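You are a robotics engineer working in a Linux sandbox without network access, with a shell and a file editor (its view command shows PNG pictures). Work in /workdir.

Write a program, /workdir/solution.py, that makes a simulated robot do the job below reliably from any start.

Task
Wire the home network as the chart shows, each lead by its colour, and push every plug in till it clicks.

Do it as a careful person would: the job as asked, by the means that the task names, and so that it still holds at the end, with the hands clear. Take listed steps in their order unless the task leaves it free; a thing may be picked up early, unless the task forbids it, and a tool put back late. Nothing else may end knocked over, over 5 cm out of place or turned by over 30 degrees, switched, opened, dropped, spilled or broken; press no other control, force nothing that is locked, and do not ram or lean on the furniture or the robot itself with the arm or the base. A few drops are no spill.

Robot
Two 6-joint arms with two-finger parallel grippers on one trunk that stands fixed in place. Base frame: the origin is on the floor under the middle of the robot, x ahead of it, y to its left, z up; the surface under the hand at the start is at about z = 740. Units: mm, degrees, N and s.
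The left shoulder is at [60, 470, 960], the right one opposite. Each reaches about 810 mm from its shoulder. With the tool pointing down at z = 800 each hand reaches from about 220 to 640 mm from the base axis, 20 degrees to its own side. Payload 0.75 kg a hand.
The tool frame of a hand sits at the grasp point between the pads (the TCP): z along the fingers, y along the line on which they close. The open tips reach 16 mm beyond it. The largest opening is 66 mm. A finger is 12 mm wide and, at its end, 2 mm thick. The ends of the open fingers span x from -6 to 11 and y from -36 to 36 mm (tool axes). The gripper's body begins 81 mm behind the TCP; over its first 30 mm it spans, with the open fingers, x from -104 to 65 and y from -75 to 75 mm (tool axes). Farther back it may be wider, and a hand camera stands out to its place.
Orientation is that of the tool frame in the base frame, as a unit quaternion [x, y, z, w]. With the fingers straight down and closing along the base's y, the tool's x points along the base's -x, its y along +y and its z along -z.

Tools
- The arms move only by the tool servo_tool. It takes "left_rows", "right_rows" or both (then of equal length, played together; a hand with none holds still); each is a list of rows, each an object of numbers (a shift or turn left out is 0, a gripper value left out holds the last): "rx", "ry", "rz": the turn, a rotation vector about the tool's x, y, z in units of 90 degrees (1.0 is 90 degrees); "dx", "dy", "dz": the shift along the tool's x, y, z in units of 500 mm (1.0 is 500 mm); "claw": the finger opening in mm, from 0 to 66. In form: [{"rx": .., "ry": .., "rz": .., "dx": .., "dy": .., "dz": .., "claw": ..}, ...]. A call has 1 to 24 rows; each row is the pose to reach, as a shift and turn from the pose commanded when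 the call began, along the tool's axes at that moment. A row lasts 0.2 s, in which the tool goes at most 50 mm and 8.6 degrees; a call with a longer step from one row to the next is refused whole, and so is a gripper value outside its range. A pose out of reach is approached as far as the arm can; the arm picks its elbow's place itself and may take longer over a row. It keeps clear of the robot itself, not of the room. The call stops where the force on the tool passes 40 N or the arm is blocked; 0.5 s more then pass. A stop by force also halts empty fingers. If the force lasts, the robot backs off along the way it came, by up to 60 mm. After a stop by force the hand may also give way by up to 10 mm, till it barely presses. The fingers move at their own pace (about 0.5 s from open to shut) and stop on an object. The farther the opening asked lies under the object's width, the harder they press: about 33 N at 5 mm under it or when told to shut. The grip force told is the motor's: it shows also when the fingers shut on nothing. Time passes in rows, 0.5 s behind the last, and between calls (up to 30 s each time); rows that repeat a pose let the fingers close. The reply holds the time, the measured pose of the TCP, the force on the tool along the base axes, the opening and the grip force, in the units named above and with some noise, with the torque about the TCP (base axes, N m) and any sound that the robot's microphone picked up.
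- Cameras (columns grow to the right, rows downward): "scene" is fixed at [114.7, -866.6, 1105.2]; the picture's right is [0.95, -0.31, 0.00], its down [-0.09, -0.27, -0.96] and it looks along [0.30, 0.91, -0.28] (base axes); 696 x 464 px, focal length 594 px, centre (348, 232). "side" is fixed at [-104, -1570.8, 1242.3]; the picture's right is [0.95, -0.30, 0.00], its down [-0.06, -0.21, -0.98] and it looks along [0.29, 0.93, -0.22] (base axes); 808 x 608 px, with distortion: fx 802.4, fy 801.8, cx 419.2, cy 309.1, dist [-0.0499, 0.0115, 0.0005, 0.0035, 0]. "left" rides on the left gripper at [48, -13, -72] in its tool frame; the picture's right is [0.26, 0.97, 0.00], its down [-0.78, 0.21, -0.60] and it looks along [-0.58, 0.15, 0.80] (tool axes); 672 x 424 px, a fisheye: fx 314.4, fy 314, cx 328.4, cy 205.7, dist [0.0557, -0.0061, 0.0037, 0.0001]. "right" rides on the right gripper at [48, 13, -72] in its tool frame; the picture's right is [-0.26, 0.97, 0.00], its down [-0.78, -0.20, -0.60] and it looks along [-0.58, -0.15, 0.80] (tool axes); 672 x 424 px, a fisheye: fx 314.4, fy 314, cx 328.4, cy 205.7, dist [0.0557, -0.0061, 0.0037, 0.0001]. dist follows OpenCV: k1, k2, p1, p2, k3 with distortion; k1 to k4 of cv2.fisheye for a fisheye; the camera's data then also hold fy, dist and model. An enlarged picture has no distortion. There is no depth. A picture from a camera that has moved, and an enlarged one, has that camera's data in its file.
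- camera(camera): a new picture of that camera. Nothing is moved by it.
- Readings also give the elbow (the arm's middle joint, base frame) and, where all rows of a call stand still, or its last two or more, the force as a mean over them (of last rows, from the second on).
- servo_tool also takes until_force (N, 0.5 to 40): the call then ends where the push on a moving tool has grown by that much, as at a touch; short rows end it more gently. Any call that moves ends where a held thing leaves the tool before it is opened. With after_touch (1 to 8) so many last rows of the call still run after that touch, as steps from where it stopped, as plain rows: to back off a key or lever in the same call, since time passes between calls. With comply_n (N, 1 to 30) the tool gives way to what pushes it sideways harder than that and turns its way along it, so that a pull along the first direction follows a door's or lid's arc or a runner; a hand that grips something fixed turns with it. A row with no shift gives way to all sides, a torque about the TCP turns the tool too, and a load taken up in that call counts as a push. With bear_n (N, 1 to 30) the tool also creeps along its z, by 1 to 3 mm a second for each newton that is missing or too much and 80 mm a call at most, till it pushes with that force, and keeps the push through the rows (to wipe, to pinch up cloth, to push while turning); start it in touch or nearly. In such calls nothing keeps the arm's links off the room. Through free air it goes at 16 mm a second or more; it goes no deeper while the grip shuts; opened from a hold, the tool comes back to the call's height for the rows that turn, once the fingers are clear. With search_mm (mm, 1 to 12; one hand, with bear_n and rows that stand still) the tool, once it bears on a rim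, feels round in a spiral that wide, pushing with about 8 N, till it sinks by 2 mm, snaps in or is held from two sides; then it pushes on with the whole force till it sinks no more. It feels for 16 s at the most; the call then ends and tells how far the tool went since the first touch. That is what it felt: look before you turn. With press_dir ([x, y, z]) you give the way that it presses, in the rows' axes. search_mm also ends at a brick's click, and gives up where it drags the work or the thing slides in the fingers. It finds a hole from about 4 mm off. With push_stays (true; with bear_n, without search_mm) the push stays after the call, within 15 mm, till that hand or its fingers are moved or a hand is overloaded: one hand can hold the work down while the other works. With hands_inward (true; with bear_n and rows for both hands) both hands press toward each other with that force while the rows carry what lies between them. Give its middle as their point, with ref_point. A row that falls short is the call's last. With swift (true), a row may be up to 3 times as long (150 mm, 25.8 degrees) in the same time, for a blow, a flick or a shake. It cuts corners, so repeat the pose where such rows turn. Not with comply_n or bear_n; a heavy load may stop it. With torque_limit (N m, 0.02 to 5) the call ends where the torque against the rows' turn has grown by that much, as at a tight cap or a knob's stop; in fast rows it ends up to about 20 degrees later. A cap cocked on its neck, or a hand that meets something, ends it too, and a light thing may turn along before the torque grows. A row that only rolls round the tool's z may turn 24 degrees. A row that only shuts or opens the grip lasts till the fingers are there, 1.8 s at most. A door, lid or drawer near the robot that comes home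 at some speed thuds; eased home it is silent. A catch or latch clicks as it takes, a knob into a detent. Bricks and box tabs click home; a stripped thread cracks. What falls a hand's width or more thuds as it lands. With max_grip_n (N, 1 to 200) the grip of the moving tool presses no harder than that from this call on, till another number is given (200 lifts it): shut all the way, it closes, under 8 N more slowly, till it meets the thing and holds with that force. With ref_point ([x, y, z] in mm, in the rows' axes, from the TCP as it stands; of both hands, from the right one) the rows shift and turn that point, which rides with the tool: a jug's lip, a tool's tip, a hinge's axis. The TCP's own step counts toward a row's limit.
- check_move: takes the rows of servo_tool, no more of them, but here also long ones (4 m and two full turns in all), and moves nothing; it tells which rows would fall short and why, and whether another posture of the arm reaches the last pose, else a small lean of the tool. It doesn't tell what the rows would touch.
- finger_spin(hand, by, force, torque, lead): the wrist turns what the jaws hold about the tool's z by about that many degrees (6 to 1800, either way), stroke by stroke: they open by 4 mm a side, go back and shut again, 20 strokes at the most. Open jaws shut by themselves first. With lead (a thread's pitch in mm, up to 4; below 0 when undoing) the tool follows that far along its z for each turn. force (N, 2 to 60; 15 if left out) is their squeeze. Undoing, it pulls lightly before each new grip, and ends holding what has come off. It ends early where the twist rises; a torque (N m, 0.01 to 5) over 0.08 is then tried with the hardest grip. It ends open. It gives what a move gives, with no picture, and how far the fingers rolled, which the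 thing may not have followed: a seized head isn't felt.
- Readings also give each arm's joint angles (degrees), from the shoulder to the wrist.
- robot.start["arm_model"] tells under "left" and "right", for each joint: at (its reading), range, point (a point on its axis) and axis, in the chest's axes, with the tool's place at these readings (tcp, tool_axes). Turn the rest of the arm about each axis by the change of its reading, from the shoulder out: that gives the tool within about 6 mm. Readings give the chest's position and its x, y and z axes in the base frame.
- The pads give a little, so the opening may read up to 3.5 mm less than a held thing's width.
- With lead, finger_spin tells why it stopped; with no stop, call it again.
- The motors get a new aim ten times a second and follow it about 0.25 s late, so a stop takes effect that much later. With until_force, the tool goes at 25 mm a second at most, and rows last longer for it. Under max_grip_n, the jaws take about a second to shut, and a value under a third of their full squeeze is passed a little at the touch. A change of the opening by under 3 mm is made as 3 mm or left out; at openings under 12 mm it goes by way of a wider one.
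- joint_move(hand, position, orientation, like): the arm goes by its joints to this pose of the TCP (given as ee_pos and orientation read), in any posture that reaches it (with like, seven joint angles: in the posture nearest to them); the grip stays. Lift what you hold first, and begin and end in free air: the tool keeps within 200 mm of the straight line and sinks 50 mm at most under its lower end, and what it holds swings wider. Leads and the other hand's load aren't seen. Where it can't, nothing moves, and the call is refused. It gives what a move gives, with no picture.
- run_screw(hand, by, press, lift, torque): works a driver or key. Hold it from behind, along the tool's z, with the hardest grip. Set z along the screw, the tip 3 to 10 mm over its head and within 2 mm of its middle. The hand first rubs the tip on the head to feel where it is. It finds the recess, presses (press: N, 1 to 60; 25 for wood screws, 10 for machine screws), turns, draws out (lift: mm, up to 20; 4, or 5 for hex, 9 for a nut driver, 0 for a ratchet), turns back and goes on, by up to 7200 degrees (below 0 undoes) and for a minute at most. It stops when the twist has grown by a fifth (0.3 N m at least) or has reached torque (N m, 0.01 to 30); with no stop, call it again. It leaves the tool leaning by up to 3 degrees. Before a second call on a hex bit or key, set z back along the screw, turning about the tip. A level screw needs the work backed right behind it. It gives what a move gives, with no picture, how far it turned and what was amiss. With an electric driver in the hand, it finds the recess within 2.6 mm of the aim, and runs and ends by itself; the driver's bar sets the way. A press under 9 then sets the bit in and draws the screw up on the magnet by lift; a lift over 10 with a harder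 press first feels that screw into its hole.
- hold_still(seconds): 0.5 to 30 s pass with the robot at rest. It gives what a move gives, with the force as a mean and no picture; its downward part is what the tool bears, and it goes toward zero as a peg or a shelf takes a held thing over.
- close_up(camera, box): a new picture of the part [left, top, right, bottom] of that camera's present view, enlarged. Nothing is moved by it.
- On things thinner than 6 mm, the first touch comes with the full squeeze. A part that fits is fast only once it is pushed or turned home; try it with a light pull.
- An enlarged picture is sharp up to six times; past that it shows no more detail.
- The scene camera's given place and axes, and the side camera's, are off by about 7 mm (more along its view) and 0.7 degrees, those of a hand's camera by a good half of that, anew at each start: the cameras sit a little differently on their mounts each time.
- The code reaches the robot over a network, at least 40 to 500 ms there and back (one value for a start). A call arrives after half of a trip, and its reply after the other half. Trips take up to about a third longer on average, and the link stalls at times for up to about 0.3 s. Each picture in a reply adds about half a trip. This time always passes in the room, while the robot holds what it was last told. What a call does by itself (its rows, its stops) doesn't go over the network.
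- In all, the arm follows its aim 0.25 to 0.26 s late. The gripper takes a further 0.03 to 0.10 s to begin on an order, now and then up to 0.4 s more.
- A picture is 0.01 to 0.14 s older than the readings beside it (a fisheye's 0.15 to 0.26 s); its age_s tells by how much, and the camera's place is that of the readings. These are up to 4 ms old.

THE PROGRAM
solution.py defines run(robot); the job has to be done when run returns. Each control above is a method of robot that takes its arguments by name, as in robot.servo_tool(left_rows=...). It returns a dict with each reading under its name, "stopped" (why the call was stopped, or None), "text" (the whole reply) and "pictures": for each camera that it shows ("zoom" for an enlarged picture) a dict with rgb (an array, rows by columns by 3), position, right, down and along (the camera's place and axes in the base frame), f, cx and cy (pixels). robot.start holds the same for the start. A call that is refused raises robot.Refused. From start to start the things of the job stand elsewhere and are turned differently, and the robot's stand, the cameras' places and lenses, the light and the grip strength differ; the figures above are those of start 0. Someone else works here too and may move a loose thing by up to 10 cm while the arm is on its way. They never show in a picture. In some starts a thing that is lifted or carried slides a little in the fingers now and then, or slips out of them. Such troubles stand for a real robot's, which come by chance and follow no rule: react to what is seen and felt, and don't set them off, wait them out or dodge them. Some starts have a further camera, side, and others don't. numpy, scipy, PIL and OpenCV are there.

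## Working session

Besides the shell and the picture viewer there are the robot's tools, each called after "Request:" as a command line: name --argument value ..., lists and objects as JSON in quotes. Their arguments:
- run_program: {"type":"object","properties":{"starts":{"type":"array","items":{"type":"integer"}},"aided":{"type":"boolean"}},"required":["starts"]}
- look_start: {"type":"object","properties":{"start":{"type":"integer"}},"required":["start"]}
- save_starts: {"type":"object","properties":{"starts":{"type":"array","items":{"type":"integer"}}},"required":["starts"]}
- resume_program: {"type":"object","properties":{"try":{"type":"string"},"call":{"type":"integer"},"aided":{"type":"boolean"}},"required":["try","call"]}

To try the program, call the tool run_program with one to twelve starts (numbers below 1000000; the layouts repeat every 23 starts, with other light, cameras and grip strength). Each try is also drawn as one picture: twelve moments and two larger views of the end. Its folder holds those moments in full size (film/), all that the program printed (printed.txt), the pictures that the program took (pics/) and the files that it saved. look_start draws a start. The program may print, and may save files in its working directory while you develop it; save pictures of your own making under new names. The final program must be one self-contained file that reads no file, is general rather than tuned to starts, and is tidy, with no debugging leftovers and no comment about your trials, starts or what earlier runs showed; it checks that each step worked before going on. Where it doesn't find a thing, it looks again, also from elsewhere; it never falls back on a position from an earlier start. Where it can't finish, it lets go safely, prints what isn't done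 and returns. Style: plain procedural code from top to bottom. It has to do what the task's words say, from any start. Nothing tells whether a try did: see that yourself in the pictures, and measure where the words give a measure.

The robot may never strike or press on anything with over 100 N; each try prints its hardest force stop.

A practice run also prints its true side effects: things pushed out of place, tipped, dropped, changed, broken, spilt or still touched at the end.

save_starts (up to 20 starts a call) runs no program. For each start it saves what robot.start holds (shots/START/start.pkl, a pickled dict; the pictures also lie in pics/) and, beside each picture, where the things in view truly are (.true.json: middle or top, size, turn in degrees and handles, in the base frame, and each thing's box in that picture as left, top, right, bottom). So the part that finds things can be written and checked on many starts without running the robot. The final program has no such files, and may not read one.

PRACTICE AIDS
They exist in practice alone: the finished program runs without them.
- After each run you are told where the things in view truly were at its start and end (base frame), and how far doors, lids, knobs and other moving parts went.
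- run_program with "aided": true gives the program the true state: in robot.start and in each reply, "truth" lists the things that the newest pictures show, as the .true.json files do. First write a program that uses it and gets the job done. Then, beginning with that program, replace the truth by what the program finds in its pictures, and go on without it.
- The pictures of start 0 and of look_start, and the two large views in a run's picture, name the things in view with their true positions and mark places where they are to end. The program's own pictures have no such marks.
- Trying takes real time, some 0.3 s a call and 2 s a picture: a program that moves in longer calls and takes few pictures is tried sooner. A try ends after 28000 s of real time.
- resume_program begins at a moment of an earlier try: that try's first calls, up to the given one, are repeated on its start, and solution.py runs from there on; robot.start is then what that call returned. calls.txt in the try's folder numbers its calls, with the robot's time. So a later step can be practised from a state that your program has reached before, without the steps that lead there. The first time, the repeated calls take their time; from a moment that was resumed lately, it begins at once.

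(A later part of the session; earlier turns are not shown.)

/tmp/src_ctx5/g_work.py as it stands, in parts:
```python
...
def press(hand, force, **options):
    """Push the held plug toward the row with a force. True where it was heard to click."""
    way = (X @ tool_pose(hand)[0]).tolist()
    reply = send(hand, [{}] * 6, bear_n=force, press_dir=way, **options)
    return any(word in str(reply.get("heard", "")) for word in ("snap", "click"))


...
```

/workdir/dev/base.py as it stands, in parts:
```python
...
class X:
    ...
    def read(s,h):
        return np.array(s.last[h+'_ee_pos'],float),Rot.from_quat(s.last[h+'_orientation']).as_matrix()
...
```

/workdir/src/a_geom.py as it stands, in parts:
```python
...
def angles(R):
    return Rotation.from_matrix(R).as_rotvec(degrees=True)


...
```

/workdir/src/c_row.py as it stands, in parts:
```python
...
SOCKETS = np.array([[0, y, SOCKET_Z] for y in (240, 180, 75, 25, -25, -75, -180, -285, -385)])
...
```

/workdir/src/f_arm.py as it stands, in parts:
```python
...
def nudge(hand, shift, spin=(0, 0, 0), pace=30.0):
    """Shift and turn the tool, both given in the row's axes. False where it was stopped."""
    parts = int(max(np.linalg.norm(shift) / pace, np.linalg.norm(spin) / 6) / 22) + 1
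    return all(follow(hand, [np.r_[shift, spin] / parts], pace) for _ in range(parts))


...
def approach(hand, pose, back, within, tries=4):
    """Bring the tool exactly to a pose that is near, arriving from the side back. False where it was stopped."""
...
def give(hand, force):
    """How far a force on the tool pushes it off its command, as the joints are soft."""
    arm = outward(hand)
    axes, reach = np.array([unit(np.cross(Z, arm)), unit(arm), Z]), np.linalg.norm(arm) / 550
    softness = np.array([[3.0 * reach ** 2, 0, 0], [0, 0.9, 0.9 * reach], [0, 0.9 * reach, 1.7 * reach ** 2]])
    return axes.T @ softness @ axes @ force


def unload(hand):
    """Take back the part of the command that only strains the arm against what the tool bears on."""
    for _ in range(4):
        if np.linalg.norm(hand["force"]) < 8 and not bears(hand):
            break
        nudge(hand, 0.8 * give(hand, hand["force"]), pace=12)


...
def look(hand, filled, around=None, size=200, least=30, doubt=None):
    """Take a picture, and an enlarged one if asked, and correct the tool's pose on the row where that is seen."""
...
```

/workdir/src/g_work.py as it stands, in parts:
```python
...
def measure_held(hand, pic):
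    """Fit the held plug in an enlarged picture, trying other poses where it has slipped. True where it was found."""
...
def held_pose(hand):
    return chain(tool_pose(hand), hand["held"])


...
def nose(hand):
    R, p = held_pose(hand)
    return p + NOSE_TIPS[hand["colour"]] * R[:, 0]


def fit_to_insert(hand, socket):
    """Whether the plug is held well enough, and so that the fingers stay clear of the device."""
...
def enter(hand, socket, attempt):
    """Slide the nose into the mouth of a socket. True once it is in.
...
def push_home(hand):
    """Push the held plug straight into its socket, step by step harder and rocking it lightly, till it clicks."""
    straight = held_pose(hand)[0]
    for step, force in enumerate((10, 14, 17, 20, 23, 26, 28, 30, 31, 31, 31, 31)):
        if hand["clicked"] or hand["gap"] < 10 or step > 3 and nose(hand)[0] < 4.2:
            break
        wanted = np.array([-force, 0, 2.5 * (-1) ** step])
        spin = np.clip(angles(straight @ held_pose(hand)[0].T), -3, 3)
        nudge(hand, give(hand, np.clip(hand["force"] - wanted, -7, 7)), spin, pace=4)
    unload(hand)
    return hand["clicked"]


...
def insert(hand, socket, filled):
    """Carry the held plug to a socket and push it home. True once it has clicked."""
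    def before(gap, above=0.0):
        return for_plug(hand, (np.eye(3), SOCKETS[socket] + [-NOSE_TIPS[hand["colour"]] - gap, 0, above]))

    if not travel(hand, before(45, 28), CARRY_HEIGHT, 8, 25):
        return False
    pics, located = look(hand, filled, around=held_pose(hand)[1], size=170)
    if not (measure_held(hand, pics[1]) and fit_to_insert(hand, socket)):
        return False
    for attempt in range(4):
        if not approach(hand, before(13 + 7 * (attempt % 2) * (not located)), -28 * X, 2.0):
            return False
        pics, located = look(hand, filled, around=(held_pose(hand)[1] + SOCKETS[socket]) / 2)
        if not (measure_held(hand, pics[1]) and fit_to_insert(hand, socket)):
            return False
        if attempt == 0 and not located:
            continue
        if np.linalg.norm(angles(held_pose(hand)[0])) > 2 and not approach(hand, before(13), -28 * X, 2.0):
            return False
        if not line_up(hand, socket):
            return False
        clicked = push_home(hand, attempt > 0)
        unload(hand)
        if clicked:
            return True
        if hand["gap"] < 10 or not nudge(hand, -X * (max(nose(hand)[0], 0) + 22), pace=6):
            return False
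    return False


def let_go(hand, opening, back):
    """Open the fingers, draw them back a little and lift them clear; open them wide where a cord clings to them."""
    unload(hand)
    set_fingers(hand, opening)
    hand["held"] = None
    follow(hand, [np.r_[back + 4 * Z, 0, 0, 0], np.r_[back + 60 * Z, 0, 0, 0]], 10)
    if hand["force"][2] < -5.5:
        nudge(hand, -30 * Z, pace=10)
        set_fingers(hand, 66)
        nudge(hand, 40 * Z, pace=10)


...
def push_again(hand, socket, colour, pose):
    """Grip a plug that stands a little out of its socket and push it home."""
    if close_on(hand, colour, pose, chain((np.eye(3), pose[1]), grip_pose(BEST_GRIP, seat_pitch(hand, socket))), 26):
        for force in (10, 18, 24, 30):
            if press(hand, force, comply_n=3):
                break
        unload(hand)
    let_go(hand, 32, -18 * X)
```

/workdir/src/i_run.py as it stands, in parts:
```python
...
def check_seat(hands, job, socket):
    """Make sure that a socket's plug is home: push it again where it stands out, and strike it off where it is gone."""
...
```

```bash
cd /workdir; cat src/h_*.py src/i_*.py; cat dev/debug.py
```

```text
# The plan is made on a table of lead ends: row k holds x, y and heading of the plug that belongs in socket k, and
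# the last row the white lead's fixed end. over[a, b] tells whether lead a lies on lead b. An end is moved to one of
# the SPOTS or, as the place after the last spot, into its socket. The search handles many states at once.
CORD_LENGTH = 363.0
HOMES = np.array([[-BODY_FRONT, y, 0] for y in SOCKETS[:, 1]] + [[-BOOT_END - 5, 360, 0]])
SPOTS = np.array([[x, y, 0] for y in range(-460, 301, 20) for x in (-60, -85, -110, -135)], float)
SPOTS_PER_BAND = 12
IN_SOCKET = len(SPOTS)
TABLE_EDGE = 240.0
MOVE_COST, HOOK_COST = 1.5, 6.0
BEAM = 500


def pose_at(end):
    return turn(Z * end[2]), np.r_[end[:2], BODY_HALF]


def as_complex(places):
    return (places[..., 0] + 1j * places[..., 1]).astype(np.complex64)


def lead_path(end, other):
    """About where a lead with these two ends lies."""
    plugs = np.stack([end, other], -2)
    back = -np.exp(1j * np.radians(plugs[..., 2]))
    boot = as_complex(plugs) - BOOT_END * back
    handle = boot + 0.573 * np.sqrt(np.maximum(CORD_LENGTH ** 2 - abs(np.diff(boot)) ** 2, 0)) * back
    t = np.linspace(0, 1, 22)
    cord = boot @ [(1 - t) ** 3, t ** 3] + handle @ [3 * t * (1 - t) ** 2, 3 * t * t * (1 - t)]
    return np.concatenate([as_complex(plugs)[..., :1], cord, as_complex(plugs)[..., 1:]], -1).astype(np.complex64)


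def traced(path, points):
    """A lead's path, bent onto the points of the table where the lead is seen."""
    if len(points) < 20:
        return path
    orders = np.arange(1, 6)
    bends = np.pad(np.sin(np.pi * np.linspace(0, 1, len(path) - 2)[:, None] * orders), ((1, 1), (0, 0)))
    shares = np.r_[np.full(len(points), len(path) / len(points)), np.ones(len(path))]
    bent = path
    for reach in np.geomspace(200, 20, 16):
        apart = abs(points[:, None] - bent)
        rows, targets = np.r_[apart.argmin(1), np.arange(len(path))], np.r_[points, points[apart.argmin(0)]]
        weighted = bends[rows].T * shares / (1 + (abs(targets - bent[rows]) / reach) ** 2)
        bent = path + bends @ np.linalg.solve(weighted @ bends[rows] + np.diag(orders ** 4) * (reach / 300) ** 2,
                                              weighted @ (targets - path[rows]))
    return bent.astype(np.complex64)


def distances(places, paths):
    """From each place to each lead's path."""
    return abs(places[..., None, None] - paths[..., None, :, :]).min(-1)


def enclosed(places, paths):
    """Whether each place lies inside each lead's loop, whose open side reaches up to the row."""
    places, paths = places[..., None, None], paths[..., None, :, :]
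    beside = paths.imag > places.imag
    behind = (paths.real[..., 1:] + paths.real[..., :-1]) / 2 < places.real
    return np.logical_xor.reduce((beside[..., 1:] != beside[..., :-1]) & behind, axis=-1)


def clutter(apart, lead):
    """What it costs to grip a plug of a lead, at these distances from all leads."""
    own = np.arange(len(COLOURS)) == np.asarray(lead)[..., None]
    return 3 * np.exp(-(np.where(own, np.inf, apart).min(-1) / 26) ** 2)


def misfit(job, socket, place, other):
    """What it costs that an end at place comes too near to crossing its lead's other end, or too far from it."""
    d = as_complex(place - other)
    excess = [(65 - d.imag * job["side"][socket]) / 20, (abs(d) - 250) / 35, (abs(d.real) - 100) / 25]
    return (np.maximum(excess, 0) ** 2).sum(0)


def natural_heading(job, socket, place, other):
    """How a loose end at place is turned outward by its cord."""
    return np.clip(0.3 * (abs(as_complex(place - other)) - 130), 0, 60) * job["side"][socket]


def tangle(job, states, socket, inside):
    """What it costs to carry an end to each place while other leads lie on its own: across them, it hooks them.

    inside tells for each state, place and lead whether the place is enclosed by the lead.
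    """
    own, y = job["lead"][socket], states["ends"][:, None, :, 1]
    crossed = inside != enclosed(as_complex(states["ends"][:, socket, None]), states["paths"])
    passed = (job["places"][socket, :, 1, None] - y) * (y - y[..., socket, None]) > 0
    return (((0.5 + HOOK_COST * crossed) * states["over"][:, None, :, own]).sum(2)
            + 0.2 * HOOK_COST * (passed & states["over"][:, None, job["lead"], own]).sum(2))


def pick(states, rows):
    return {key: value[rows] for key, value in states.items()}


def after_moves(job, states, socket, place, cost):
    """Change each state by its move."""
    rows, other, own = np.arange(len(socket)), job["mate"][socket], job["lead"][socket]
    ends, over = states["ends"], states["over"]
    ends[rows, socket], states["reach"][rows, socket] = job["places"][socket, place], job["lift"][socket, place]
    states["place"][rows, socket], states["weight"][rows, socket], states["askew"][rows, socket] = place, 1, 0
    for a, b in ((socket, other), (other, socket)):
        loose = states["place"][rows, a] != IN_SOCKET
        ends[rows, a, 2] = natural_heading(job, a, ends[rows, a], ends[rows, b]) * loose
    states["paths"][rows, own] = path = lead_path(ends[rows, socket], ends[rows, other])
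    apart = distances(path, states["paths"]).min(1)
    apart[rows, own] = np.inf
    over[rows, :, own] &= apart < 28
    over[rows, own] = over[rows, own] & (apart < 28) | (apart < 16) & ~over[rows, :, own]
    return dict(states, cost=states["cost"] + cost, moves=np.hstack([states["moves"], np.c_[socket, place]]))


def work_left(job, states):
    """A guess at the cost of finishing. It also notes how far each plug is covered."""
    mate, lead, ends, paths = job["mate"], job["lead"], as_complex(states["ends"]), states["paths"]
    loose = states["place"] != IN_SOCKET
    states["covered"] = clutter(distances(ends, paths), lead) * states["weight"]
    crossed = enclosed(ends, paths) != enclosed(as_complex(HOMES), paths[..., [0, 12, -1]])
    movable = np.stack([loose[:, lead == k].any(1) for k in range(len(COLOURS))], 1)[:, None]
    in_way = (crossed * states["over"][:, :, lead].swapaxes(1, 2) * np.where(movable, 1.3, 1.3 * HOOK_COST)).sum(2)
    alone = (states["reach"] + job["finishing"][np.arange(len(mate)), states["place"][:, mate]]).min(2)
    alone = np.minimum(alone, alone[:, mate]) / (1 + loose[:, mate])
    return np.where(loose, alone + 0.7 * states["covered"] + in_way, 0).sum(1)


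def moves_to_try(job, states, delays):
    """Each loose end into its socket, or onto the best spot in each band of the table: state, socket, place, cost."""
    apart, moves = distances(as_complex(SPOTS), states["paths"]), []
    inside = enclosed(as_complex(np.vstack([SPOTS, HOMES])), states["paths"])
    for k, places in enumerate(job["places"][:-1]):
        end, other = states["ends"][:, k, None], states["ends"][:, job["mate"][k], None]
        other_place = states["place"][:, job["mate"][k]]
        cost = (states["reach"][:, k, None] + job["lay"][k]).min(2) + states["covered"][:, k, None] + delays[k]
        cost[:, :-1] += clutter(apart, job["lead"][k]) + 0.25 * job["moves"][k]
        cost[:, -1] += states["askew"][:, k]
        wrong = misfit(job, k, places, other)
        wrong[other_place == IN_SOCKET, -1] = 0
        needless = (abs(as_complex(places - end)) < 35) & (states["askew"][:, k] + states["reach"][:, k].min(1) < 1)[:, None]
        hooks = tangle(job, states, k, inside[:, np.r_[:IN_SOCKET, IN_SOCKET + k]])
        cost += MOVE_COST + wrong + hooks + 3 * needless
        cost[states["place"][:, k] == IN_SOCKET] = np.inf
        merit = cost + job["left"][k][:, other_place].T
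        best = merit[:, :-1].reshape(len(cost), -1, SPOTS_PER_BAND).argmin(2) + np.arange(0, IN_SOCKET, SPOTS_PER_BAND)
        best = np.c_[best, np.full(len(cost), IN_SOCKET)]
        merit = np.take_along_axis(merit - np.minimum(hooks, hooks[:, -1:]), best, 1)
        rows, bands = np.nonzero(merit < np.minimum(merit.min(1, keepdims=True) + 3.5, 60))
        moves.append((rows, np.full(len(rows), k), best[rows, bands], cost[rows, best[rows, bands]]))
    return [np.concatenate(column) for column in zip(*moves)]


def plan_moves(job, state, delays):
    """The moves (socket, place) of the cheapest way to finish that a beam search finds.

    delays holds for each socket what it costs in addition to move its plug first.
    """
    beam = {key: np.array([value]) for key, value in state.items()}
    work_left(job, beam)
    best_cost, best_moves = np.inf, []
    for depth in range(24):
        rows, socket, place, cost = moves_to_try(job, beam, np.zeros(len(delays)) if depth else delays)
        if not len(rows):
            break
        states = after_moves(job, pick(beam, rows), socket, place, cost)
        left = work_left(job, states)
        order = np.argsort(states["cost"] + left)
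        done = order[left[order] == 0]
        if len(done) and states["cost"][done[0]] < best_cost:
            best_cost, best_moves = states["cost"][done[0]], states["moves"][done[0]]
        elif depth == 0:
            best_moves = states["moves"][order[0]]
        order = order[(states["cost"] + left)[order] < best_cost]
        kinds = np.c_[states["place"] // 10, states["over"].reshape(len(rows), -1)].astype(np.uint8)[order]
        if not len(order):
            break
        beam = pick(states, order[np.sort(np.unique(kinds, axis=0, return_index=True)[1])[:BEAM]])
    return np.reshape(best_moves, (-1, 2)).astype(int)


def reach_cost(hand, plug_pose, pitch, backward=False):
    tool = chain(level(plug_pose), grip_pose(BEST_GRIP, pitch, backward))
    return strain(hand, tool) + 0.3 * strain(hand, hover_pose(tool))


def socket_cost(hand, socket, pitch):
    return 1.5 * strain(hand, chain(seated(socket), grip_pose(BEST_GRIP, pitch))) + abs(pitch - 25) / 60


def reach_costs(hands, places):
    """For each place and each hand, how awkward it is to grip a plug there."""
    return np.array([[min(reach_cost(hand, pose_at(place), pitch) for pitch in PITCHES) for hand in hands]
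                     for place in places])


def add_lead_costs(job):
    """Work out what it costs to finish each lead, were it alone on the table.

    left: by an end, its place and the other end's place. finishing: by the gripped end, the other's place and the hand.
    """
    lift, places = job["lift"], job["places"]
    job["left"] = left = np.zeros((len(HOMES), IN_SOCKET + 1, IN_SOCKET + 1))
    job["finishing"] = finishing = np.full((len(HOMES), IN_SOCKET + 1, 2), 30.0)
    for k in list(range(len(SOCKETS))) * 5:
        other = job["mate"][k]
        left[k] = np.minimum(lift[k][:, None] + finishing[k], lift[other] + finishing[other][:, None]).min(2)
        total = left[k] + misfit(job, k, places[k][:, None], places[other])
        left[k, -1, -1] = total[-1, -1] = 0
        finishing[k] = np.minimum(MOVE_COST + (total[..., None] + job["lay"][k][:, None]).min(0), 30)


def make_job(hands, wiring):
    """All that is kept from step to step; its lists have an entry for each socket."""
    count = len(SOCKETS)
    mate, lead = np.zeros(len(HOMES), int), np.zeros(len(HOMES), int)
    for number, colour in enumerate(COLOURS):
        pair = (wiring[colour] + [count])[:2]
        mate[pair], lead[pair] = pair[::-1], number
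    side = np.sign(HOMES[:, 1] - HOMES[mate, 1]).astype(int)
    straight = reach_costs(hands, SPOTS)
    turned = {s: np.minimum(reach_costs(hands, SPOTS + 30 * s * Z), straight + 6) for s in (1, -1)}
    lift = [(straight + np.maximum(straight, turned[s])) / 2 for s in side]
    overhang = np.maximum(0, TABLE_EDGE + 170 + hands[0]["shift"][0] - SPOTS[:, :1])
    lay = [np.vstack([lift[k] + overhang / 100 + 0.15 * (SPOTS[:, :1] > -80),
                      [socket_cost(hand, k, seat_pitch(hand, k)) for hand in hands]]) for k in range(count)]
    job = {"wiring": wiring, "mate": mate, "lead": lead, "side": side, "lay": lay,
           "lift": np.pad(lift, ((0, 0), (0, 1), (0, 0)), constant_values=np.inf),
           "places": np.array([np.vstack([SPOTS, home]) for home in HOMES]), "ends": HOMES.copy(), "filled": [], "idle": 0,
           "failures": [0] * count, "moves": [0] * count, "snags": [0] * count, "doubtful": [False] * count}
    add_lead_costs(job)
    return job


def is_plug(found):
    return found["score"] > 0.5 and found["share"] > 0.3 and found["score"] + found["share"] > 1.1


def survey(hands, filled, closely):
    """Look over the table from above. Gives the views."""
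    places = [(290, 40, 1000, 3), (300, 170, 1000, -12), (290, 310, 1000, 0)]
    if closely:
        places += [(330, 90, 920, 5), (270, 180, 930, -8), (370, 260, 920, 0), (340, 420, 940, 0), (260, 430, 960, -8)]
    views = []
    for hand in hands:
        for pose in (lookout(hand, *place) for place in places):
            if np.isfinite(strain(hand, pose)):
                travel(hand, pose, FREE_HEIGHT, 15, 45)
                pics, located = look(hand, filled, least=60)
                views.append(dict(hand_view(hand, pics[0]), located=located))
        park(hand)
    return views


def loose_plugs(views, colour):
    """The plugs of a colour that lie on the table, the surest first."""
    found = [dict(f, view=view, merit=f["score"] + f["share"] + 0.3 * view["located"]
                  - np.linalg.norm(f["pose"][1] - view["camera"][1]) / 600)
             for view in views for f in find_plugs(view, colour) if is_plug(f)]
    plugs = []
    for f in sorted(found, key=lambda f: -f["merit"]):
        if all(np.linalg.norm(f["pose"][1] - plug["pose"][1]) > (16 if f["view"] is plug["view"] else 35) for plug in plugs):
            plugs.append(f)
    return plugs


def check_seat(hands, job, socket):
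    """Make sure that a socket's plug is home: push it again where it stands out, and strike it off where it is gone."""
    hand = min(hands, key=lambda hand: socket_cost(hand, socket, seat_pitch(hand, socket)))
    colour = next(colour for colour, sockets in job["wiring"].items() if socket in sockets)
    park(hands[hand is hands[0]])
    pose = view_seat(hand, socket, colour, job["filled"])
    for _ in range(2):
        if pose is not None and not is_home(pose):
            push_again(hand, socket, colour, pose)
            pose = view_seat(hand, socket, colour, job["filled"])
    if pose is None:
        job["filled"].remove(socket)
    job["doubtful"][socket] = pose is not None and not is_home(pose)


def take_stock(hands, job, closely):
    """Find the loose plugs and give each its socket, so that no lead crosses itself."""
    views = survey(hands, job["filled"], closely)
    plugs, ends = {}, job["ends"]
    for colour, sockets in job["wiring"].items():
        found = loose_plugs(views, colour)
        if sum(f["score"] + f["share"] > 1.5 for f in found) > len(set(sockets) - set(job["filled"])):
            for socket in set(sockets) & set(job["filled"]):
                check_seat(hands, job, socket)
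            for hand in hands:
                park(hand)
        free = [socket for socket in sockets if socket not in job["filled"]]
        found = sorted(found[:len(free)], key=lambda f: -f["pose"][1][1])
        if len(found) == 1:
            free.sort(key=lambda socket: np.linalg.norm(ends[socket, :2] - found[0]["pose"][1][:2]))
        for socket, plug in zip(free, found):
            plugs[socket] = plug
            ends[socket] = *plug["pose"][1][:2], heading(plug["pose"])
    ends[job["filled"]] = HOMES[job["filled"]]
    return plugs, views


def lead_paths(job, views):
    """Where each lead lies."""
    grid = np.stack(np.broadcast_arrays(np.arange(-300.0, -25, 3)[:, None], np.arange(-600.0, 500, 3)[None], 5.0), -1)
    shown = np.zeros((len(COLOURS),) + grid.shape[:2], bool)
    for view in views:
        uv, near = project(view["pic"], view["camera"], grid), abs(grid[..., 1] - view["camera"][1][1]) < 200
        shown |= [near & (sample(lead.astype(np.uint8), uv, cv2.INTER_NEAREST, 0) > 0) for lead in lead_pixels(view)]
    first = [job["wiring"][colour][0] for colour in COLOURS]
    paths = lead_path(job["ends"][first], job["ends"][job["mate"][first]])
    return np.array([traced(path, as_complex(grid[cells])) for path, cells in zip(paths, shown)])


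def ways_to_grip(hands, pose):
    """The ways (cost, hand, pitch, backward) in which a plug at this pose can be gripped."""
    ways = [(reach_cost(hand, pose, pitch, backward) + backward + abs(pitch - 22) / 50, hand, pitch, backward)
            for hand in hands for pitch in (-10, 0, 10) + PITCHES for backward in (False, True)]
    return [way for way in ways if np.isfinite(way[0])]


def way_to_socket(ways, socket, failures):
    """The best of the ways for plugging in; after a failure, one with another pitch."""
    liked = PITCHES[(1 + 2 * failures) % len(PITCHES)]
    ways = [(cost + socket_cost(hand, socket, pitch) + abs(pitch - liked) / 15 * (failures > 0), hand, pitch, backward)
            for cost, hand, pitch, backward in ways if pitch in PITCHES and not backward]
    return min(ways, key=lambda way: way[0], default=(np.inf, None, 0, False))


def way_to_spot(ways, spot, yaw):
    """The best of the ways for laying a plug on a spot, turned by about yaw; and the pose in which it then lies."""
    options = []
    for off in (0, -20, 20, -45, 45, -80, 80, -120, 120):
        pose = pose_at([*spot[:2], yaw + off])
        options += [((cost + reach_cost(hand, pose, *grip) + abs(off) / 30, hand, *grip), pose) for cost, hand, *grip in ways]
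    return min(options, key=lambda option: option[0][0], default=((np.inf, None, 0, False), None))


def present_state(hands, job, plugs, views):
    """The state that the plan starts from.

    weight scales what a plug's cover costs to what the views show around it; askew is what it costs in addition to
    take it from where it lies straight to its socket.
    """
    ends, count = job["ends"], len(HOMES)
    place = abs(as_complex(ends[:, None] - SPOTS)).argmin(1)
    place[job["filled"] + [-1]] = IN_SOCKET
    reach = np.where(place[:, None] == IN_SOCKET, np.inf, np.full((count, 2), 3.0))
    weight, askew, covered = np.ones(count), np.zeros(count), clutter(distances(as_complex(ends), job["paths"]), job["lead"])
    for k, plug in plugs.items():
        ways = ways_to_grip(hands, plug["pose"])
        reach[k] = [min([way[0] for way in ways if way[1] is hand] + [20]) for hand in hands]
        askew[k] = np.clip(way_to_socket(ways, k, 0)[0] - (reach[k] + job["lay"][k][-1]).min(), 0, 20)
        weight[k] = min(0.4 + 0.7 * choose_grip([plug["view"]], plug)[0] / (covered[k] + 0.3), 3)
    return {"ends": ends, "place": place, "over": layering(views), "paths": job["paths"], "reach": reach,
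            "weight": weight, "askew": askew, "cost": 0.0, "moves": np.zeros(0, int)}


def choose_move(hands, job, plugs, views):
    """The socket whose plug is moved next and the spot where it is laid (None for the socket itself), if any."""
    job["paths"] = lead_paths(job, views)
    delays = [min(0.7 * failures, 1.4) if k in plugs else np.inf for k, failures in enumerate(job["failures"])]
    moves = plan_moves(job, present_state(hands, job, plugs, views), delays)
    if not len(moves):
        return None
    socket, place = moves[0].tolist()
    return socket, None if place == IN_SOCKET else SPOTS[place]


def lay_aside(hand, job, socket, way, origin, within):
    """Lay the held plug on the clearest place within a distance of origin that keeps its lead in shape."""
    offsets = np.array([[a, b, 0] for a in (-1, -0.5, 0, 0.5, 1) for b in (-1, -0.5, 0, 0.5, 1)])
    places = np.r_[origin[:2], 0] + within * offsets
    places[:, 0] = np.minimum(places[:, 0], SPOTS[:, 0].max())
    costs = clutter(distances(as_complex(places), job["paths"]), job["lead"][socket]) + np.linalg.norm(offsets, axis=1) / 3
    costs += misfit(job, socket, places, job["ends"][job["mate"][socket]]) / 4
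    costs += [min(reach_cost(hand, pose_at([*place[:2], origin[2]]), *way[2:]), 20) for place in places]
    put_down(hand, pose_at([*places[costs.argmin(), :2], origin[2]]), min(tool_pose(hand)[1][2], CARRY_HEIGHT))


def move_plug(hands, job, plug, socket, spot):
    """Take a plug to its socket, or to a spot on the table. True where it got there."""
    ways, origin = ways_to_grip(hands, plug["pose"]), job["ends"][socket].copy()
    if spot is None:
        way = way_to_socket(ways, socket, job["failures"][socket])
    else:
        way, pose = way_to_spot(ways, spot, 0.7 * natural_heading(job, socket, spot, job["ends"][job["mate"][socket]]))
        job["moves"][socket] += 1
    cost, hand, pitch, backward = way
    if not np.isfinite(cost):
        return False
    if spot is None:
        scout(hand, socket, pitch, job["filled"])
    if not pick_up(hand, plug, pitch, backward, job["filled"]):
        return False
    if carries_cord(hand) and job["snags"][socket] < 3:
        job["snags"][socket] += 1
        lay_aside(hand, job, socket, way, origin, 40)
        return False
    if spot is not None:
        done = put_down(hand, pose, CARRY_HEIGHT)
        job["ends"][socket] = spot if done else origin
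    else:
        done = insert(hand, socket, job["filled"])
        if done:
            job["filled"].append(socket)
            let_go(hand, 32, -18 * X)
        elif hand["gap"] > 3 and np.linalg.norm(held_pose(hand)[1] - SOCKETS[socket]) < 95:
            origin = HOMES[socket] - 70 * X
    if not done and hand["gap"] > 3:
        lay_aside(hand, job, socket, way, origin, 30)
    return done


def clear_hands(hands):
    """Lower and release whatever is still held, and park both hands."""
    for hand in hands:
        if hand["held"] is not None:
            place = held_pose(hand)[1]
            if hand["gap"] > 3 and nudge(hand, X * min(0, SPOTS[:, 0].max() - place[0]), pace=10):
                nudge(hand, Z * (BODY_HALF + 5 - place[2]), pace=10)
            let_go(hand, 28, np.zeros(3))
        park(hand)


def work_step(hands, job):
    """Look, then move one plug; or, once all are in, check them. True when nothing is left to do."""
    if len(job["filled"]) == len(SOCKETS):
        for socket in range(len(SOCKETS)):
            check_seat(hands, job, socket)
        return len(job["filled"]) == len(SOCKETS)
    plugs, views = take_stock(hands, job, False)
    if sum(plug["score"] + plug["share"] > 1.3 for plug in plugs.values()) + len(job["filled"]) < len(SOCKETS):
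        plugs, views = take_stock(hands, job, True)
    move = choose_move(hands, job, plugs, views)
    if move is None:
        job["idle"] += 1
        return job["idle"] > 2
    if not move_plug(hands, job, plugs[move[0]], *move):
        job["failures"][move[0]] += 1
    return False


def run(robot):
    hands = [make_hand(robot, "right"), make_hand(robot, "left")]
    if not find_row(hands):
        print("Not done: the devices were not found, so nothing is plugged in.")
        return
    wiring = read_chart(hands)
    if wiring is None:
        print("Not done: the chart could not be read, so nothing is plugged in.")
        return
    job = make_job(hands, wiring)
    finished = False
    for _ in range(45):
        try:
            finished = work_step(hands, job)
        except robot.Refused as refusal:
            print("A step was refused:", refusal)
        clear_hands(hands)
        if finished or sum(job["failures"]) > 11:
            break
    for socket, name in enumerate(SOCKET_NAMES):
        if socket not in job["filled"]:
            print("Not done: no plug is in", name)
        elif job["doubtful"][socket]:
            print("Not done: the plug still stands out of", name)


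# ---- development layer ----
import pickle, time
np.set_printoptions(precision=1,suppress=True,linewidth=220)
DBG=dict(out=None,pics=[],depth=0,t=0,truth=None,O=None,calls=0,events=[])
def say(*a): print(' '*DBG['depth']+f"[{DBG['calls']}]",*a,file=DBG['out'],flush=True)
def fmt(a):
    if isinstance(a,tuple) and len(a)==2 and getattr(a[0],'shape',0)==(3,3): return f"<{a[1]} {angles(a[0])}>"
    if isinstance(a,dict):
        if 'robot' in a: return a['name']
        if 'colour' in a: return f"{a['colour']}@{a['pose'][1]} h{heading(a['pose']):.0f}"
        if 'along' in a: return str(list(a.values()))
        return '{}'
    if isinstance(a,(list,tuple)): return '['+','.join(fmt(b) for b in a)+']' if len(a)<10 else '[..]'
    if isinstance(a,float): return f'{a:.2f}'
    return str(a)
def wrap(name,after=None,args=True):
    f=globals()[name]
    def g(*a,**k):
        if args: say('>',name,*[fmt(b) for b in a])
        DBG['depth']+=1
        r=f(*a,**k)
        DBG['depth']-=1
        if after: after(r,*a,**k)
        else: say('<',name,fmt(r))
        return r
    globals()[name]=g
def tr_plug(colour,p):
    if not DBG['truth'] or DBG['O'] is None: return ''
    T=[t for t in DBG['truth'] if t['name']==colour+' plug']
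    if not T: return ''
    t=min(T,key=lambda t:np.linalg.norm(t['centre']-DBG['O']-p)); return f"TRUE {np.array(t['centre'])-DBG['O']} h{(t['yaw']+270)%360-180} t{t['tilt']}"
def a_send(r,hand,rows,**k):
    DBG['calls']+=1
    extra=[l for l in r['text'].split('\n') if not l.startswith(('left','right','chest','time','stops so far','stopped in'))]
    d=tool_pose(hand)[0]@[rows[-1].get(n,0)*500 for n in('dx','dy','dz')]
    s=f"nose {nose(hand)} {angles(held_pose(hand)[0])}" if hand['held'] is not None else ''
    say('.',hand['name'][0],'d',d,'at',tool_pose(hand)[1],s,'F',hand['force'],'gap',hand['gap'],{a:b for a,b in k.items() if a!='press_dir'} or '','STOP '+str(r['stopped'])[:110] if r['stopped'] else '',extra or '',np.array(r[hand['name']+'_joint angles'])[4:].astype(int))
def a_pic(r,hand,around=None,size=0):
    DBG['calls']+=1
    p={k:v for k,v in r.items() if k!='rgb'}; p.update(jpg=cv2.imencode('.png',r['rgb'])[1],cam=hand['name'],mount=hand['mount'],gap=hand['gap'],tool=tool_pose(hand),read=hand['read'],held=hand['held'],truth=DBG['truth'],tag=str(DBG['calls']),colour=hand.get('colour'))
    DBG['pics'].append(p)
def a_look(r,hand,*a,**k):
    for p in DBG['pics'][-len(r[0]):]: p['prior']=p['tool']; p['tool']=tool_pose(hand); p['filled']=list(a[0])
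    say('look pic',len(DBG['pics'])-len(r[0]),hand['name'],r[1],DBG['loc'],hand['shift'],angles(hand['turn']))
def a_locate(r,*a): DBG['loc']=(r[1],round(r[2],2))
def a_fit(r,views,colour,*a):
    if views[0]['pic'].get('model')!='fisheye': say('fit pic',len(DBG['pics'])-1,colour,fmt(r[0]),round(r[1],2),tr_plug(colour,r[0][1]) if r[0][1][0]<-20 else '')
def a_held(r,hand,pic): say('held',r,fmt(held_pose(hand)),tr_plug(hand['colour'],held_pose(hand)[1]))
NAMES='wB yB yA bB gB rB bA gA rA'.split()
def a_stock(r,hands,job,closely):
    say('stock',closely,'filled',job['filled'],'missing',[NAMES[k] for k in range(9) if k not in r[0] and k not in job['filled']])
    for k,p in r[0].items(): say('  plug',NAMES[k],fmt(p),round(p['score'],2),round(p['share'],2),tr_plug(p['colour'],p['pose'][1]))
def a_plan(M,job,st,fc):
    S={k:np.array([v]) for k,v in st.items()}; txt=[]
    for i,(k,p) in enumerate(M):
        work_left(job,S); tg=tangle(job,S,k,enclosed(as_complex(job['places'][k]),S['paths']))[0,p]; cv=S['covered'][0,k]
        txt.append(f"{NAMES[k]}{'!' if p==IN_SOCKET else '(%d,%d)'%tuple(SPOTS[p,:2])}"+(f'<T{tg:.1f}>' if tg>1.1 else '')+(f'[{cv:.1f}]' if cv>1.2 else ''))
        S=after_moves(job,S,np.array([k]),np.array([p]),0)
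    say('plan',' '.join(txt) or 'None','| over',','.join(COLOURS[a][0]+'/'+COLOURS[b][0] for a,b in zip(*np.nonzero(st['over']))))
def a_grip(r,views,plug):
    if DBG['depth']>1: say('grip',fmt(r))
class Spy:
    def __init__(s,r): s.r=r; s.start=r.start; s.Refused=r.Refused
    def __getattr__(s,n):
        def f(**k):
            o=getattr(s.r,n)(**k)
            if o.get('truth'): DBG['truth']=o['truth']
            return o
        return f
wrap('send',a_send,False); wrap('take_picture',a_pic,False); wrap('look',a_look,False); wrap('locate',a_locate,False)
wrap('fit_plug',a_fit,False); wrap('measure_held',a_held,False); wrap('take_stock',a_stock,False); wrap('choose_grip',a_grip,False); wrap('plan_moves',a_plan,False)
for n in ('scout','pick_up','insert','put_down','push_home','view_seat','push_again','unload'): wrap(n)
for n in ('fit_to_insert','carries_cord','hover_over','close_on','move_plug'): wrap(n,args=False)
if 'read_chart' not in globals():
    def read_chart(hands): return dict(white=[0],yellow=[1,2],blue=[3,6],green=[4,7],red=[5,8])
else: wrap('read_chart',lambda r,*a:say('chart',r),False)
_run=run
def run(robot):
    DBG['out']=open('log.txt','w')
    for t in robot.start.get('truth') or []:
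        if t['name']=='white lead':
            c=max(t['corners'],key=lambda c:c[0]); DBG['O']=np.array([c[0]-2,c[1]-360,740.])
    t0=time.process_time()
    try: _run(Spy(robot))
    except Exception:
        import traceback; say('CRASH',traceback.format_exc()); raise
    finally:
        say('cpu',time.process_time()-t0); pickle.dump(dict(pics=DBG['pics'],O=DBG['O']),open('log.pkl','wb'))
```

```bash
cd /workdir; cat dev/x_push4.py; ls; ls runs 2>/dev/null | tail -30; cat dev/f.sh dev/sum.py dev/v_steps.py
```

```text
np.set_printoptions(precision=1,suppress=True,linewidth=220)
def run(robot):
    hand=dict(robot=robot,name='right',side=-1,turn=turn([-0.6,1.7,-2.8]),shift=np.zeros(3),shoulder=np.array([60,-470,960.]),colour='red',fixes=[],clicked=False)
    note(hand,robot.start); hand['shift']=np.array([-29.2,-74.5,45.8])-hand['read'][1]
    hand['held']=chain(inverse(tool_pose(hand)),(np.eye(3),np.array([-2.7-24,-74.5,33.1])))
    S=SOCKETS[5]; err=lambda g=0:nose(hand)-S+g*X
    def line(gap):
        for k in range(6):
            e=-err(gap)
            if k and abs(e[0])<1.5 and np.linalg.norm(e[1:])<0.6: break
            swing(hand,e*[.9,.7,.6],np.zeros(3),-28*X)
        return nose(hand)
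    way=lambda:(X@tool_pose(hand)[0]).tolist()
    global send
    _send=send
    def send(hand,rows,**k):
        r=_send(hand,rows,**k); print(tool_pose(hand)[0]@[rows[-1].get(n,0)*500 for n in('dx','dy','dz')],err(),angles(held_pose(hand)[0]),hand['force'],r.get('heard',''),r['stopped'] or ''); return r
    for a in range(4):
        if enter(hand,5,a): break
        unload(hand); nudge(hand,-25*X,pace=6)
    print('push',push_home(hand))
__pycache__
build.sh
dev
pics
runs
shots
solution.py
src
start0
viz
014_start2
014_start7
015_start0
015_start1
015_start10
015_start11
015_start12
015_start14
015_start19
015_start20
015_start3
015_start7
015_start8
015_start9
016_start1
016_start11
016_start19
016_start20
016_start8
016_start9
017_start13
017_start4
017_start5
017_start7
017_start8
017_start9
018_start4
019_start4
020_start4
021_start4
f () 
{ 
    awk -v a=$2 -v b=$3 '{ if (match($0,/\[[0-9]+\]/)) {n=substr($0,RSTART+1,RLENGTH-2)+0; if(n>=a&&n<=b) print}}' runs/$1/log.txt | sed -E 's/ at \[[^]]*\]//; s/STOP stopped in row [0-9]+ \((left|right) hand\)://; s/ +/ /g; s/\[[ 0-9-]*\]$//' | grep -v "fit pic" | cut -c1-${4:-150}
}
"""One line per run: moves made, with failures marked."""
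import re,glob,sys
for f in [f for a in sys.argv[1:] for f in sorted(glob.glob(f'/workdir/runs/{a}*/log.txt'))]:
    out=[]
    for l in open(f):
        n=re.search(r'\[(\d+)\]',l); n=n[1] if n else ''
        if '] plan' in l: out.append(l.split()[2])
        elif 'stock True' in l: out.append('CLOSE'+l.split('missing')[1].strip().replace("'",''))
        elif 'hover_over None' in l: out.append('HOVER@'+n)
        elif 'close_on False' in l: out.append('GRIP@'+n)
        elif 'carries_cord True' in l: out.append('CORD@'+n)
        elif 'fit_to_insert False' in l: out.append('UNFIT@'+n)
        elif 'push_home False' in l: out.append('rim')
        elif '< insert False' in l: out.append('INS@'+n)
        elif 'put_down False' in l: out.append('PUT@'+n)
        elif 'view_seat None' in l: out.append('EMPTY@'+n)
        elif '> push_again' in l: out.append('AGAIN'+l.split()[4]+'@'+n)
        elif 'STOP' in l and 'search_mm' not in l: out.append('STOP@'+n)
        elif 'CRASH' in l: out.append('CRASH')
        elif '] cpu' in l: out.append(f'| calls {n} cpu {float(l.split()[-1]):.0f}')
    print(f.split('/')[-2]+':',' '.join(out))
"""Top-down mosaics of the survey at each step."""
import sys,re; sys.path.insert(0,'/workdir/dev')
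from tlib import *
run=glob.glob(f'/workdir/runs/{sys.argv[1]}')[0]; a,b=int(sys.argv[2]),int(sys.argv[3]); cols=int(sys.argv[4]) if len(sys.argv)>4 else 3
P=pickle.load(open(run+'/log.pkl','rb'))['pics']; idx=[]; ims=[]; lab=[]
G=np.stack(np.broadcast_arrays(np.arange(20,-340,-1.4)[:,None],np.arange(400,-480,-1.4)[None],5.),-1)
for l in open(run+'/log.txt'):
    m=re.search(r'look pic (\d+) \w+ (\w+)',l)
    if m and P[int(m[1])]['tool'][1][2]>170: idx.append((int(m[1]),m[2]=='True'))
    m=re.search(r'\[(\d+)\] plan (\S+).*\| over(.*)',l)
    if m:
        if a<=int(m[1])<=b:
            im=np.zeros(G.shape[:2]+(3,),np.uint8); best=np.full(G.shape[:2],1e9)
            for i,ok in idx[-6:]:
                p=P[i]; pic=pic_of(p); cam=chain(p['tool'],p['mount']); uv=project(pic,cam,G)
                seen=sample((~finger_mask(pic,p['mount'],p['gap'])).astype(np.uint8),uv,cv2.INTER_NEAREST,0)>0
                d=np.where(seen,abs(G[...,1]-cam[1][1])+(0 if ok else 120),1e9); k=d<best; im[k]=sample(pic['rgb'],uv)[k][:,::-1]; best=np.minimum(best,d)
            ims.append(im); lab.append(f'{m[1]} {m[2]} {m[3]}')
        idx=[]
montage(ims,cols,'/workdir/viz/a.png',lab)
```

```bash
cd /workdir; python3 - <<'E'
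import re
p='src/g_work.py'; s=open(p).read()
old=s[s.index('    for attempt in range(4):\n        if not approach(hand, before(13 + 7'):s.index('def let_go')]
new='''    for attempt in range(4):
        if not approach(hand, before(13 + 7 * (attempt % 2) * (not located)), -28 * X, 2.0):
            return False
        pics, located = look(hand, filled, around=(held_pose(hand)[1] + SOCKETS[socket]) / 2)
        if not (measure_held(hand, pics[1]) and fit_to_insert(hand, socket)):
            return False
        if np.linalg.norm(angles(held_pose(hand)[0])) > 2 and not approach(hand, before(13), -28 * X, 2.0):
            return False
        hand["clicked"] = False
        if enter(hand, socket, attempt) and (push_home(hand) or nose(hand)[0] > 6):
            return True
        unload(hand)
        if hand["gap"] < 10 or not nudge(hand, -X * (max(nose(hand)[0], 0) + 22), pace=6):
            return False
    return False


'''
s=s.replace(old,new)
s=s.replace('"""Carry the held plug to a socket and push it home. True once it has clicked."""','"""Carry the held plug to a socket and push it in. True once it has clicked or is deep in."""')
s=s.replace('''        for force in (10, 18, 24, 30):
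            if press(hand, force, comply_n=3):
                break
        unload(hand)
''','''        hand["clicked"] = False
        push_home(hand)
''')
s=s.replace("nudge(hand, give(hand, np.clip(hand[\"force\"] - wanted, -7, 7)), spin, pace=4)","nudge(hand, 0.75 * give(hand, np.clip(hand[\"force\"] - wanted, -9, 9)), spin, pace=4)")
open(p,'w').write(s)
p='src/i_run.py'; s=open(p).read()
s=s.replace('''            let_go(hand, 32, -18 * X)
        elif''','''            let_go(hand, 32, -18 * X)
            if not hand["clicked"]:
                check_seat(hands, job, socket)
        elif''')
open(p,'w').write(s)
p='dev/debug.py'; s=open(p).read()
s=s.replace("'push_home','view_seat'","'enter','push_home','view_seat'")
open(p,'w').write(s)
p='dev/sum.py'; s=open(p).read()
s=s.replace("elif 'push_home False' in l: out.append('rim')","elif 'push_home False' in l: out.append('NOCLICK@'+n)\n        elif 'enter False' in l: out.append('rim')")
open(p,'w').write(s)
E
python3 dev/sum.py 017
```

```text
017_start13: yA(-110,-60) rB! gB(-110,200) rA! bB(-60,-200) wB! yB! bA(-60,-260) yA! bB(-110,0) bA! bB! NOCLICK@607 gA(-110,-80)[3.9] GRIP@663 gB(-110,120)[2.4] gA(-110,-80)[4.6] gB! UNFIT@786 INS@786 gA! gB! NOCLICK@898 | calls 960 cpu 338
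017_start4: gB(-85,120) yA(-110,-40) rB! NOCLICK@147 NOCLICK@158 NOCLICK@172 NOCLICK@187 INS@190 wB! bB(-60,-180) bA(-60,-240) yB(-110,200) yA(-60,140) bB! NOCLICK@473 NOCLICK@491 NOCLICK@509 NOCLICK@522 INS@525 bA! yB! NOCLICK@642 STOP@647 INS@647 STOP@648 PUT@648 rB! NOCLICK@703 NOCLICK@715 NOCLICK@728 NOCLICK@744 INS@747 yB(-60,300) bB! NOCLICK@842 rB! NOCLICK@909 rA! gA(-110,-100) gB! NOCLICK@1066 NOCLICK@1077 NOCLICK@1087 NOCLICK@1101 INS@1104 yA! NOCLICK@1161 gA![1.7] UNFIT@1220 INS@1220 gA! gB! NOCLICK@1335 yB! STOP@1407 | calls 1447 cpu 454
017_start5: yB(-135,40) STOP@42 PUT@42 gA(-110,60) wB! yA(-110,-40) rB! bB(-85,-120) bA! yB! yA! bB![3.2] NOCLICK@519 NOCLICK@533 rA! gA(-110,-80)[4.9] STOP@644 PUT@644 STOP@646 PUT@646 gA(-110,-80)<T6.5>[3.6] CORD@682 gA(-110,-40)<T7.7> gB(-135,200) gB(-135,200) gB(-135,200) gB(-135,200) gB(-135,200) gA(-110,-40) gB(-135,200) gA(-135,-40) CLOSE[] gB(-135,200) gB(-135,200) gB(-135,200) gB(-85,40)<T2.9> STOP@1271 PUT@1271 gB(-135,200) EMPTY@1346 wB! gB(-135,200) STOP@1431 PUT@1431 STOP@1436 gA(-110,-40) gB(-135,180) STOP@1517 PUT@1517 gA(-110,-60) gB(-135,200) gA(-110,-80)[1.2] gA(-110,-80) gA(-110,-80) gA(-110,-80) gA(-110,-80) gA(-110,-80) gB(-135,200) gB(-135,200) gB(-135,200) gB(-135,200) gA(-110,-80) gB(-60,0)<T2.9> | calls 2104 cpu 754
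017_start7: rA(-60,-300)[1.3] yA(-60,-120) bB(-110,-160) yA(-60,-80) rB(-60,-180) yA(-60,-60) rA! yB(-60,140) yA! bB(-85,-20) rB! STOP@475 NOCLICK@475 STOP@476 INS@476 STOP@477 PUT@477 STOP@478 CLOSE[] yB(-85,120) CLOSE[rB] wB! CLOSE[] rB(-60,-140) HOVER@703 CLOSE[rB] gA(-60,-80)[3.2] CORD@766 CLOSE[] bA![1.6] UNFIT@847 INS@847 CLOSE[] bB! CLOSE[] bA! CLOSE[] rB! HOVER@1102 CLOSE[] rB! HOVER@1172 CLOSE[] gA(-110,-80)<T7.7>[1.3] CLOSE[rB] gB!<T2.9> NOCLICK@1325 CLOSE[] yB! CLOSE[] rB! HOVER@1502 CLOSE[] rB(-60,-120) HOVER@1559 CLOSE[] rB! HOVER@1620 CLOSE[] gA(-60,-240) CLOSE[] gA! GRIP@1763 CLOSE[] rB! HOVER@1825 CLOSE[] gA! GRIP@1894 | calls 1898 cpu 1183
017_start8: yA(-60,-240) rB! NOCLICK@93 wB! yA(-110,-120)<T8.2> gB(-85,200) yA(-85,-260) rA(-110,-140) CLOSE[] bB(-110,-80) CLOSE[] rA(-60,-240) rA(-85,-260) gA(-110,40) yA(-110,-120) bA! rA! yB(-85,100) yA(-110,-40)<T7.7>[4.7] STOP@749 PUT@749 yB(-85,140) CLOSE[] bB![1.7] CLOSE[] yA!<T7.7> UNFIT@962 INS@962 yA! gB(-110,120) gA(-110,-100) gB! UNFIT@1139 INS@1139 yB! gA! gB(-110,-60) gB(-110,-60) gB(-110,-60) gB(-110,-60) gB(-110,-60) gB(-110,-60) gB(-110,-60) gB(-110,-60) gB(-110,-60) gB(-110,-60) gB(-110,-60) gB(-110,-60) gB(-110,-60) gB(-110,-60) gB(-110,-60) gB(-110,-60) gB(-110,-60) gB(-110,-60) gB(-110,-60) gB(-110,-60) | calls 2028 cpu 916
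017_start9: bB(-85,-80) wB! NOCLICK@104 STOP@108 INS@108 bA! NOCLICK@161 rB! rA! yB! yA(-85,120) gA(-110,-100) bB(-110,0)[3.8] STOP@439 GRIP@439 yA! NOCLICK@492 NOCLICK@512 STOP@517 INS@517 STOP@518 PUT@518 CLOSE[] bB(-110,0)[3.3] STOP@589 GRIP@589 CLOSE[yA] wB! NOCLICK@693 STOP@696 INS@696 CLOSE[yA] bB(-110,0)[3.8] STOP@774 GRIP@774 AGAIN5@841 STOP@852 STOP@853 CLOSE[yA] bB(-110,0) STOP@870 GRIP@870 CLOSE[] yA(-85,120) HOVER@944 CLOSE[] yA(-85,120) HOVER@1017 CLOSE[yA] bB(-110,0)[3.4] STOP@1095 GRIP@1095 AGAIN5@1162 STOP@1173 CLOSE[] bB(-110,0) STOP@1191 GRIP@1191 CLOSE[yA] bB(-110,0) STOP@1271 GRIP@1271 | calls 1276 cpu 652
```

```bash
cd /workdir; source dev/f.sh; grep -n "plan\|stock\|plug g" runs/017_start8/log.txt | sed -n '/\[11[0-9][0-9]\]/,/\[14[0-9][0-9]\]/p' | cut -c1-200 | head -30; python3 dev/v_steps.py 017_start8 1090 1420 2
```

```text
1858:[1114] stock False filled [5, 0, 6, 8, 3, 2] missing []
1860:[1114]   plug gB green@[-102.2  118.2    7.4] h24 1.17 1.0 TRUE [-102.  118.    7.] h25.0 t90
1861:[1114]   plug gA green@[-107.7 -101.4    7.5] h-22 1.12 0.89 TRUE [-114. -102.   19.] h-22.0 t97
1862:[1114] plan gB! gA! yB! | over b/r,g/y,g/b,g/r
1943:[1159] stock False filled [5, 0, 6, 8, 3, 2] missing []
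1945:[1159]   plug gB green@[-83.2 -44.9   7.4] h-10 1.16 1.0 TRUE [-83. -45.   8.] h-11.0 t88
1946:[1159]   plug gA green@[-110.8 -110.1    7.6] h-3 1.07 0.84 TRUE [-118. -109.   19.] h-1.0 t98
1947:[1159] plan yB! gB! gA! | over b/r,g/b
2039:[1222] stock False filled [5, 0, 6, 8, 3, 2, 1] missing []
2040:[1222]   plug gB green@[-83.6 -44.8   7.4] h-10 1.14 1.0 TRUE [-83. -45.   8.] h-11.0 t88
2041:[1222]   plug gA green@[-112.1 -111.2    7.7] h-1 1.02 0.87 TRUE [-118. -109.   19.] h-1.0 t98
2042:[1222] plan gA! gB! | over b/r,g/b
2133:[1283] stock False filled [5, 0, 6, 8, 3, 2, 1, 7] missing []
2134:[1283]   plug gB green@[-85.8 -59.5   7.4] h38 1.16 1.0 TRUE [-86. -59.   7.] h39.0 t90
2135:[1283] plan gB(-110,-60) gB! | over b/r,g/b,g/r
2185:[1321] stock False filled [5, 0, 6, 8, 3, 2, 1, 7] missing []
2186:[1321]   plug gB green@[-108.5  -61.8    7.5] h46 1.17 1.0 TRUE [-109.  -61.    8.] h46.0 t89
2187:[1321] plan gB(-110,-60) gB! | over b/r,g/b,g/r
2236:[1358] stock False filled [5, 0, 6, 8, 3, 2, 1, 7] missing []
2237:[1358]   plug gB green@[-112.2  -60.9    7.5] h47 1.16 1.0 TRUE [-111.  -60.    8.] h48.0 t89
2238:[1358] plan gB(-110,-60) gB! | over b/g,b/r,g/b,g/r
2290:[1398] stock False filled [5, 0, 6, 8, 3, 2, 1, 7] missing []
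2291:[1398]   plug gB green@[-107.1  -61.3    7.5] h46 1.18 1.0 TRUE [-107.  -60.    8.] h47.0 t89
2292:[1398] plan gB(-110,-60) gB! | over b/r,g/b,g/r
2341:[1435] stock False filled [5, 0, 6, 8, 3, 2, 1, 7] missing []
```

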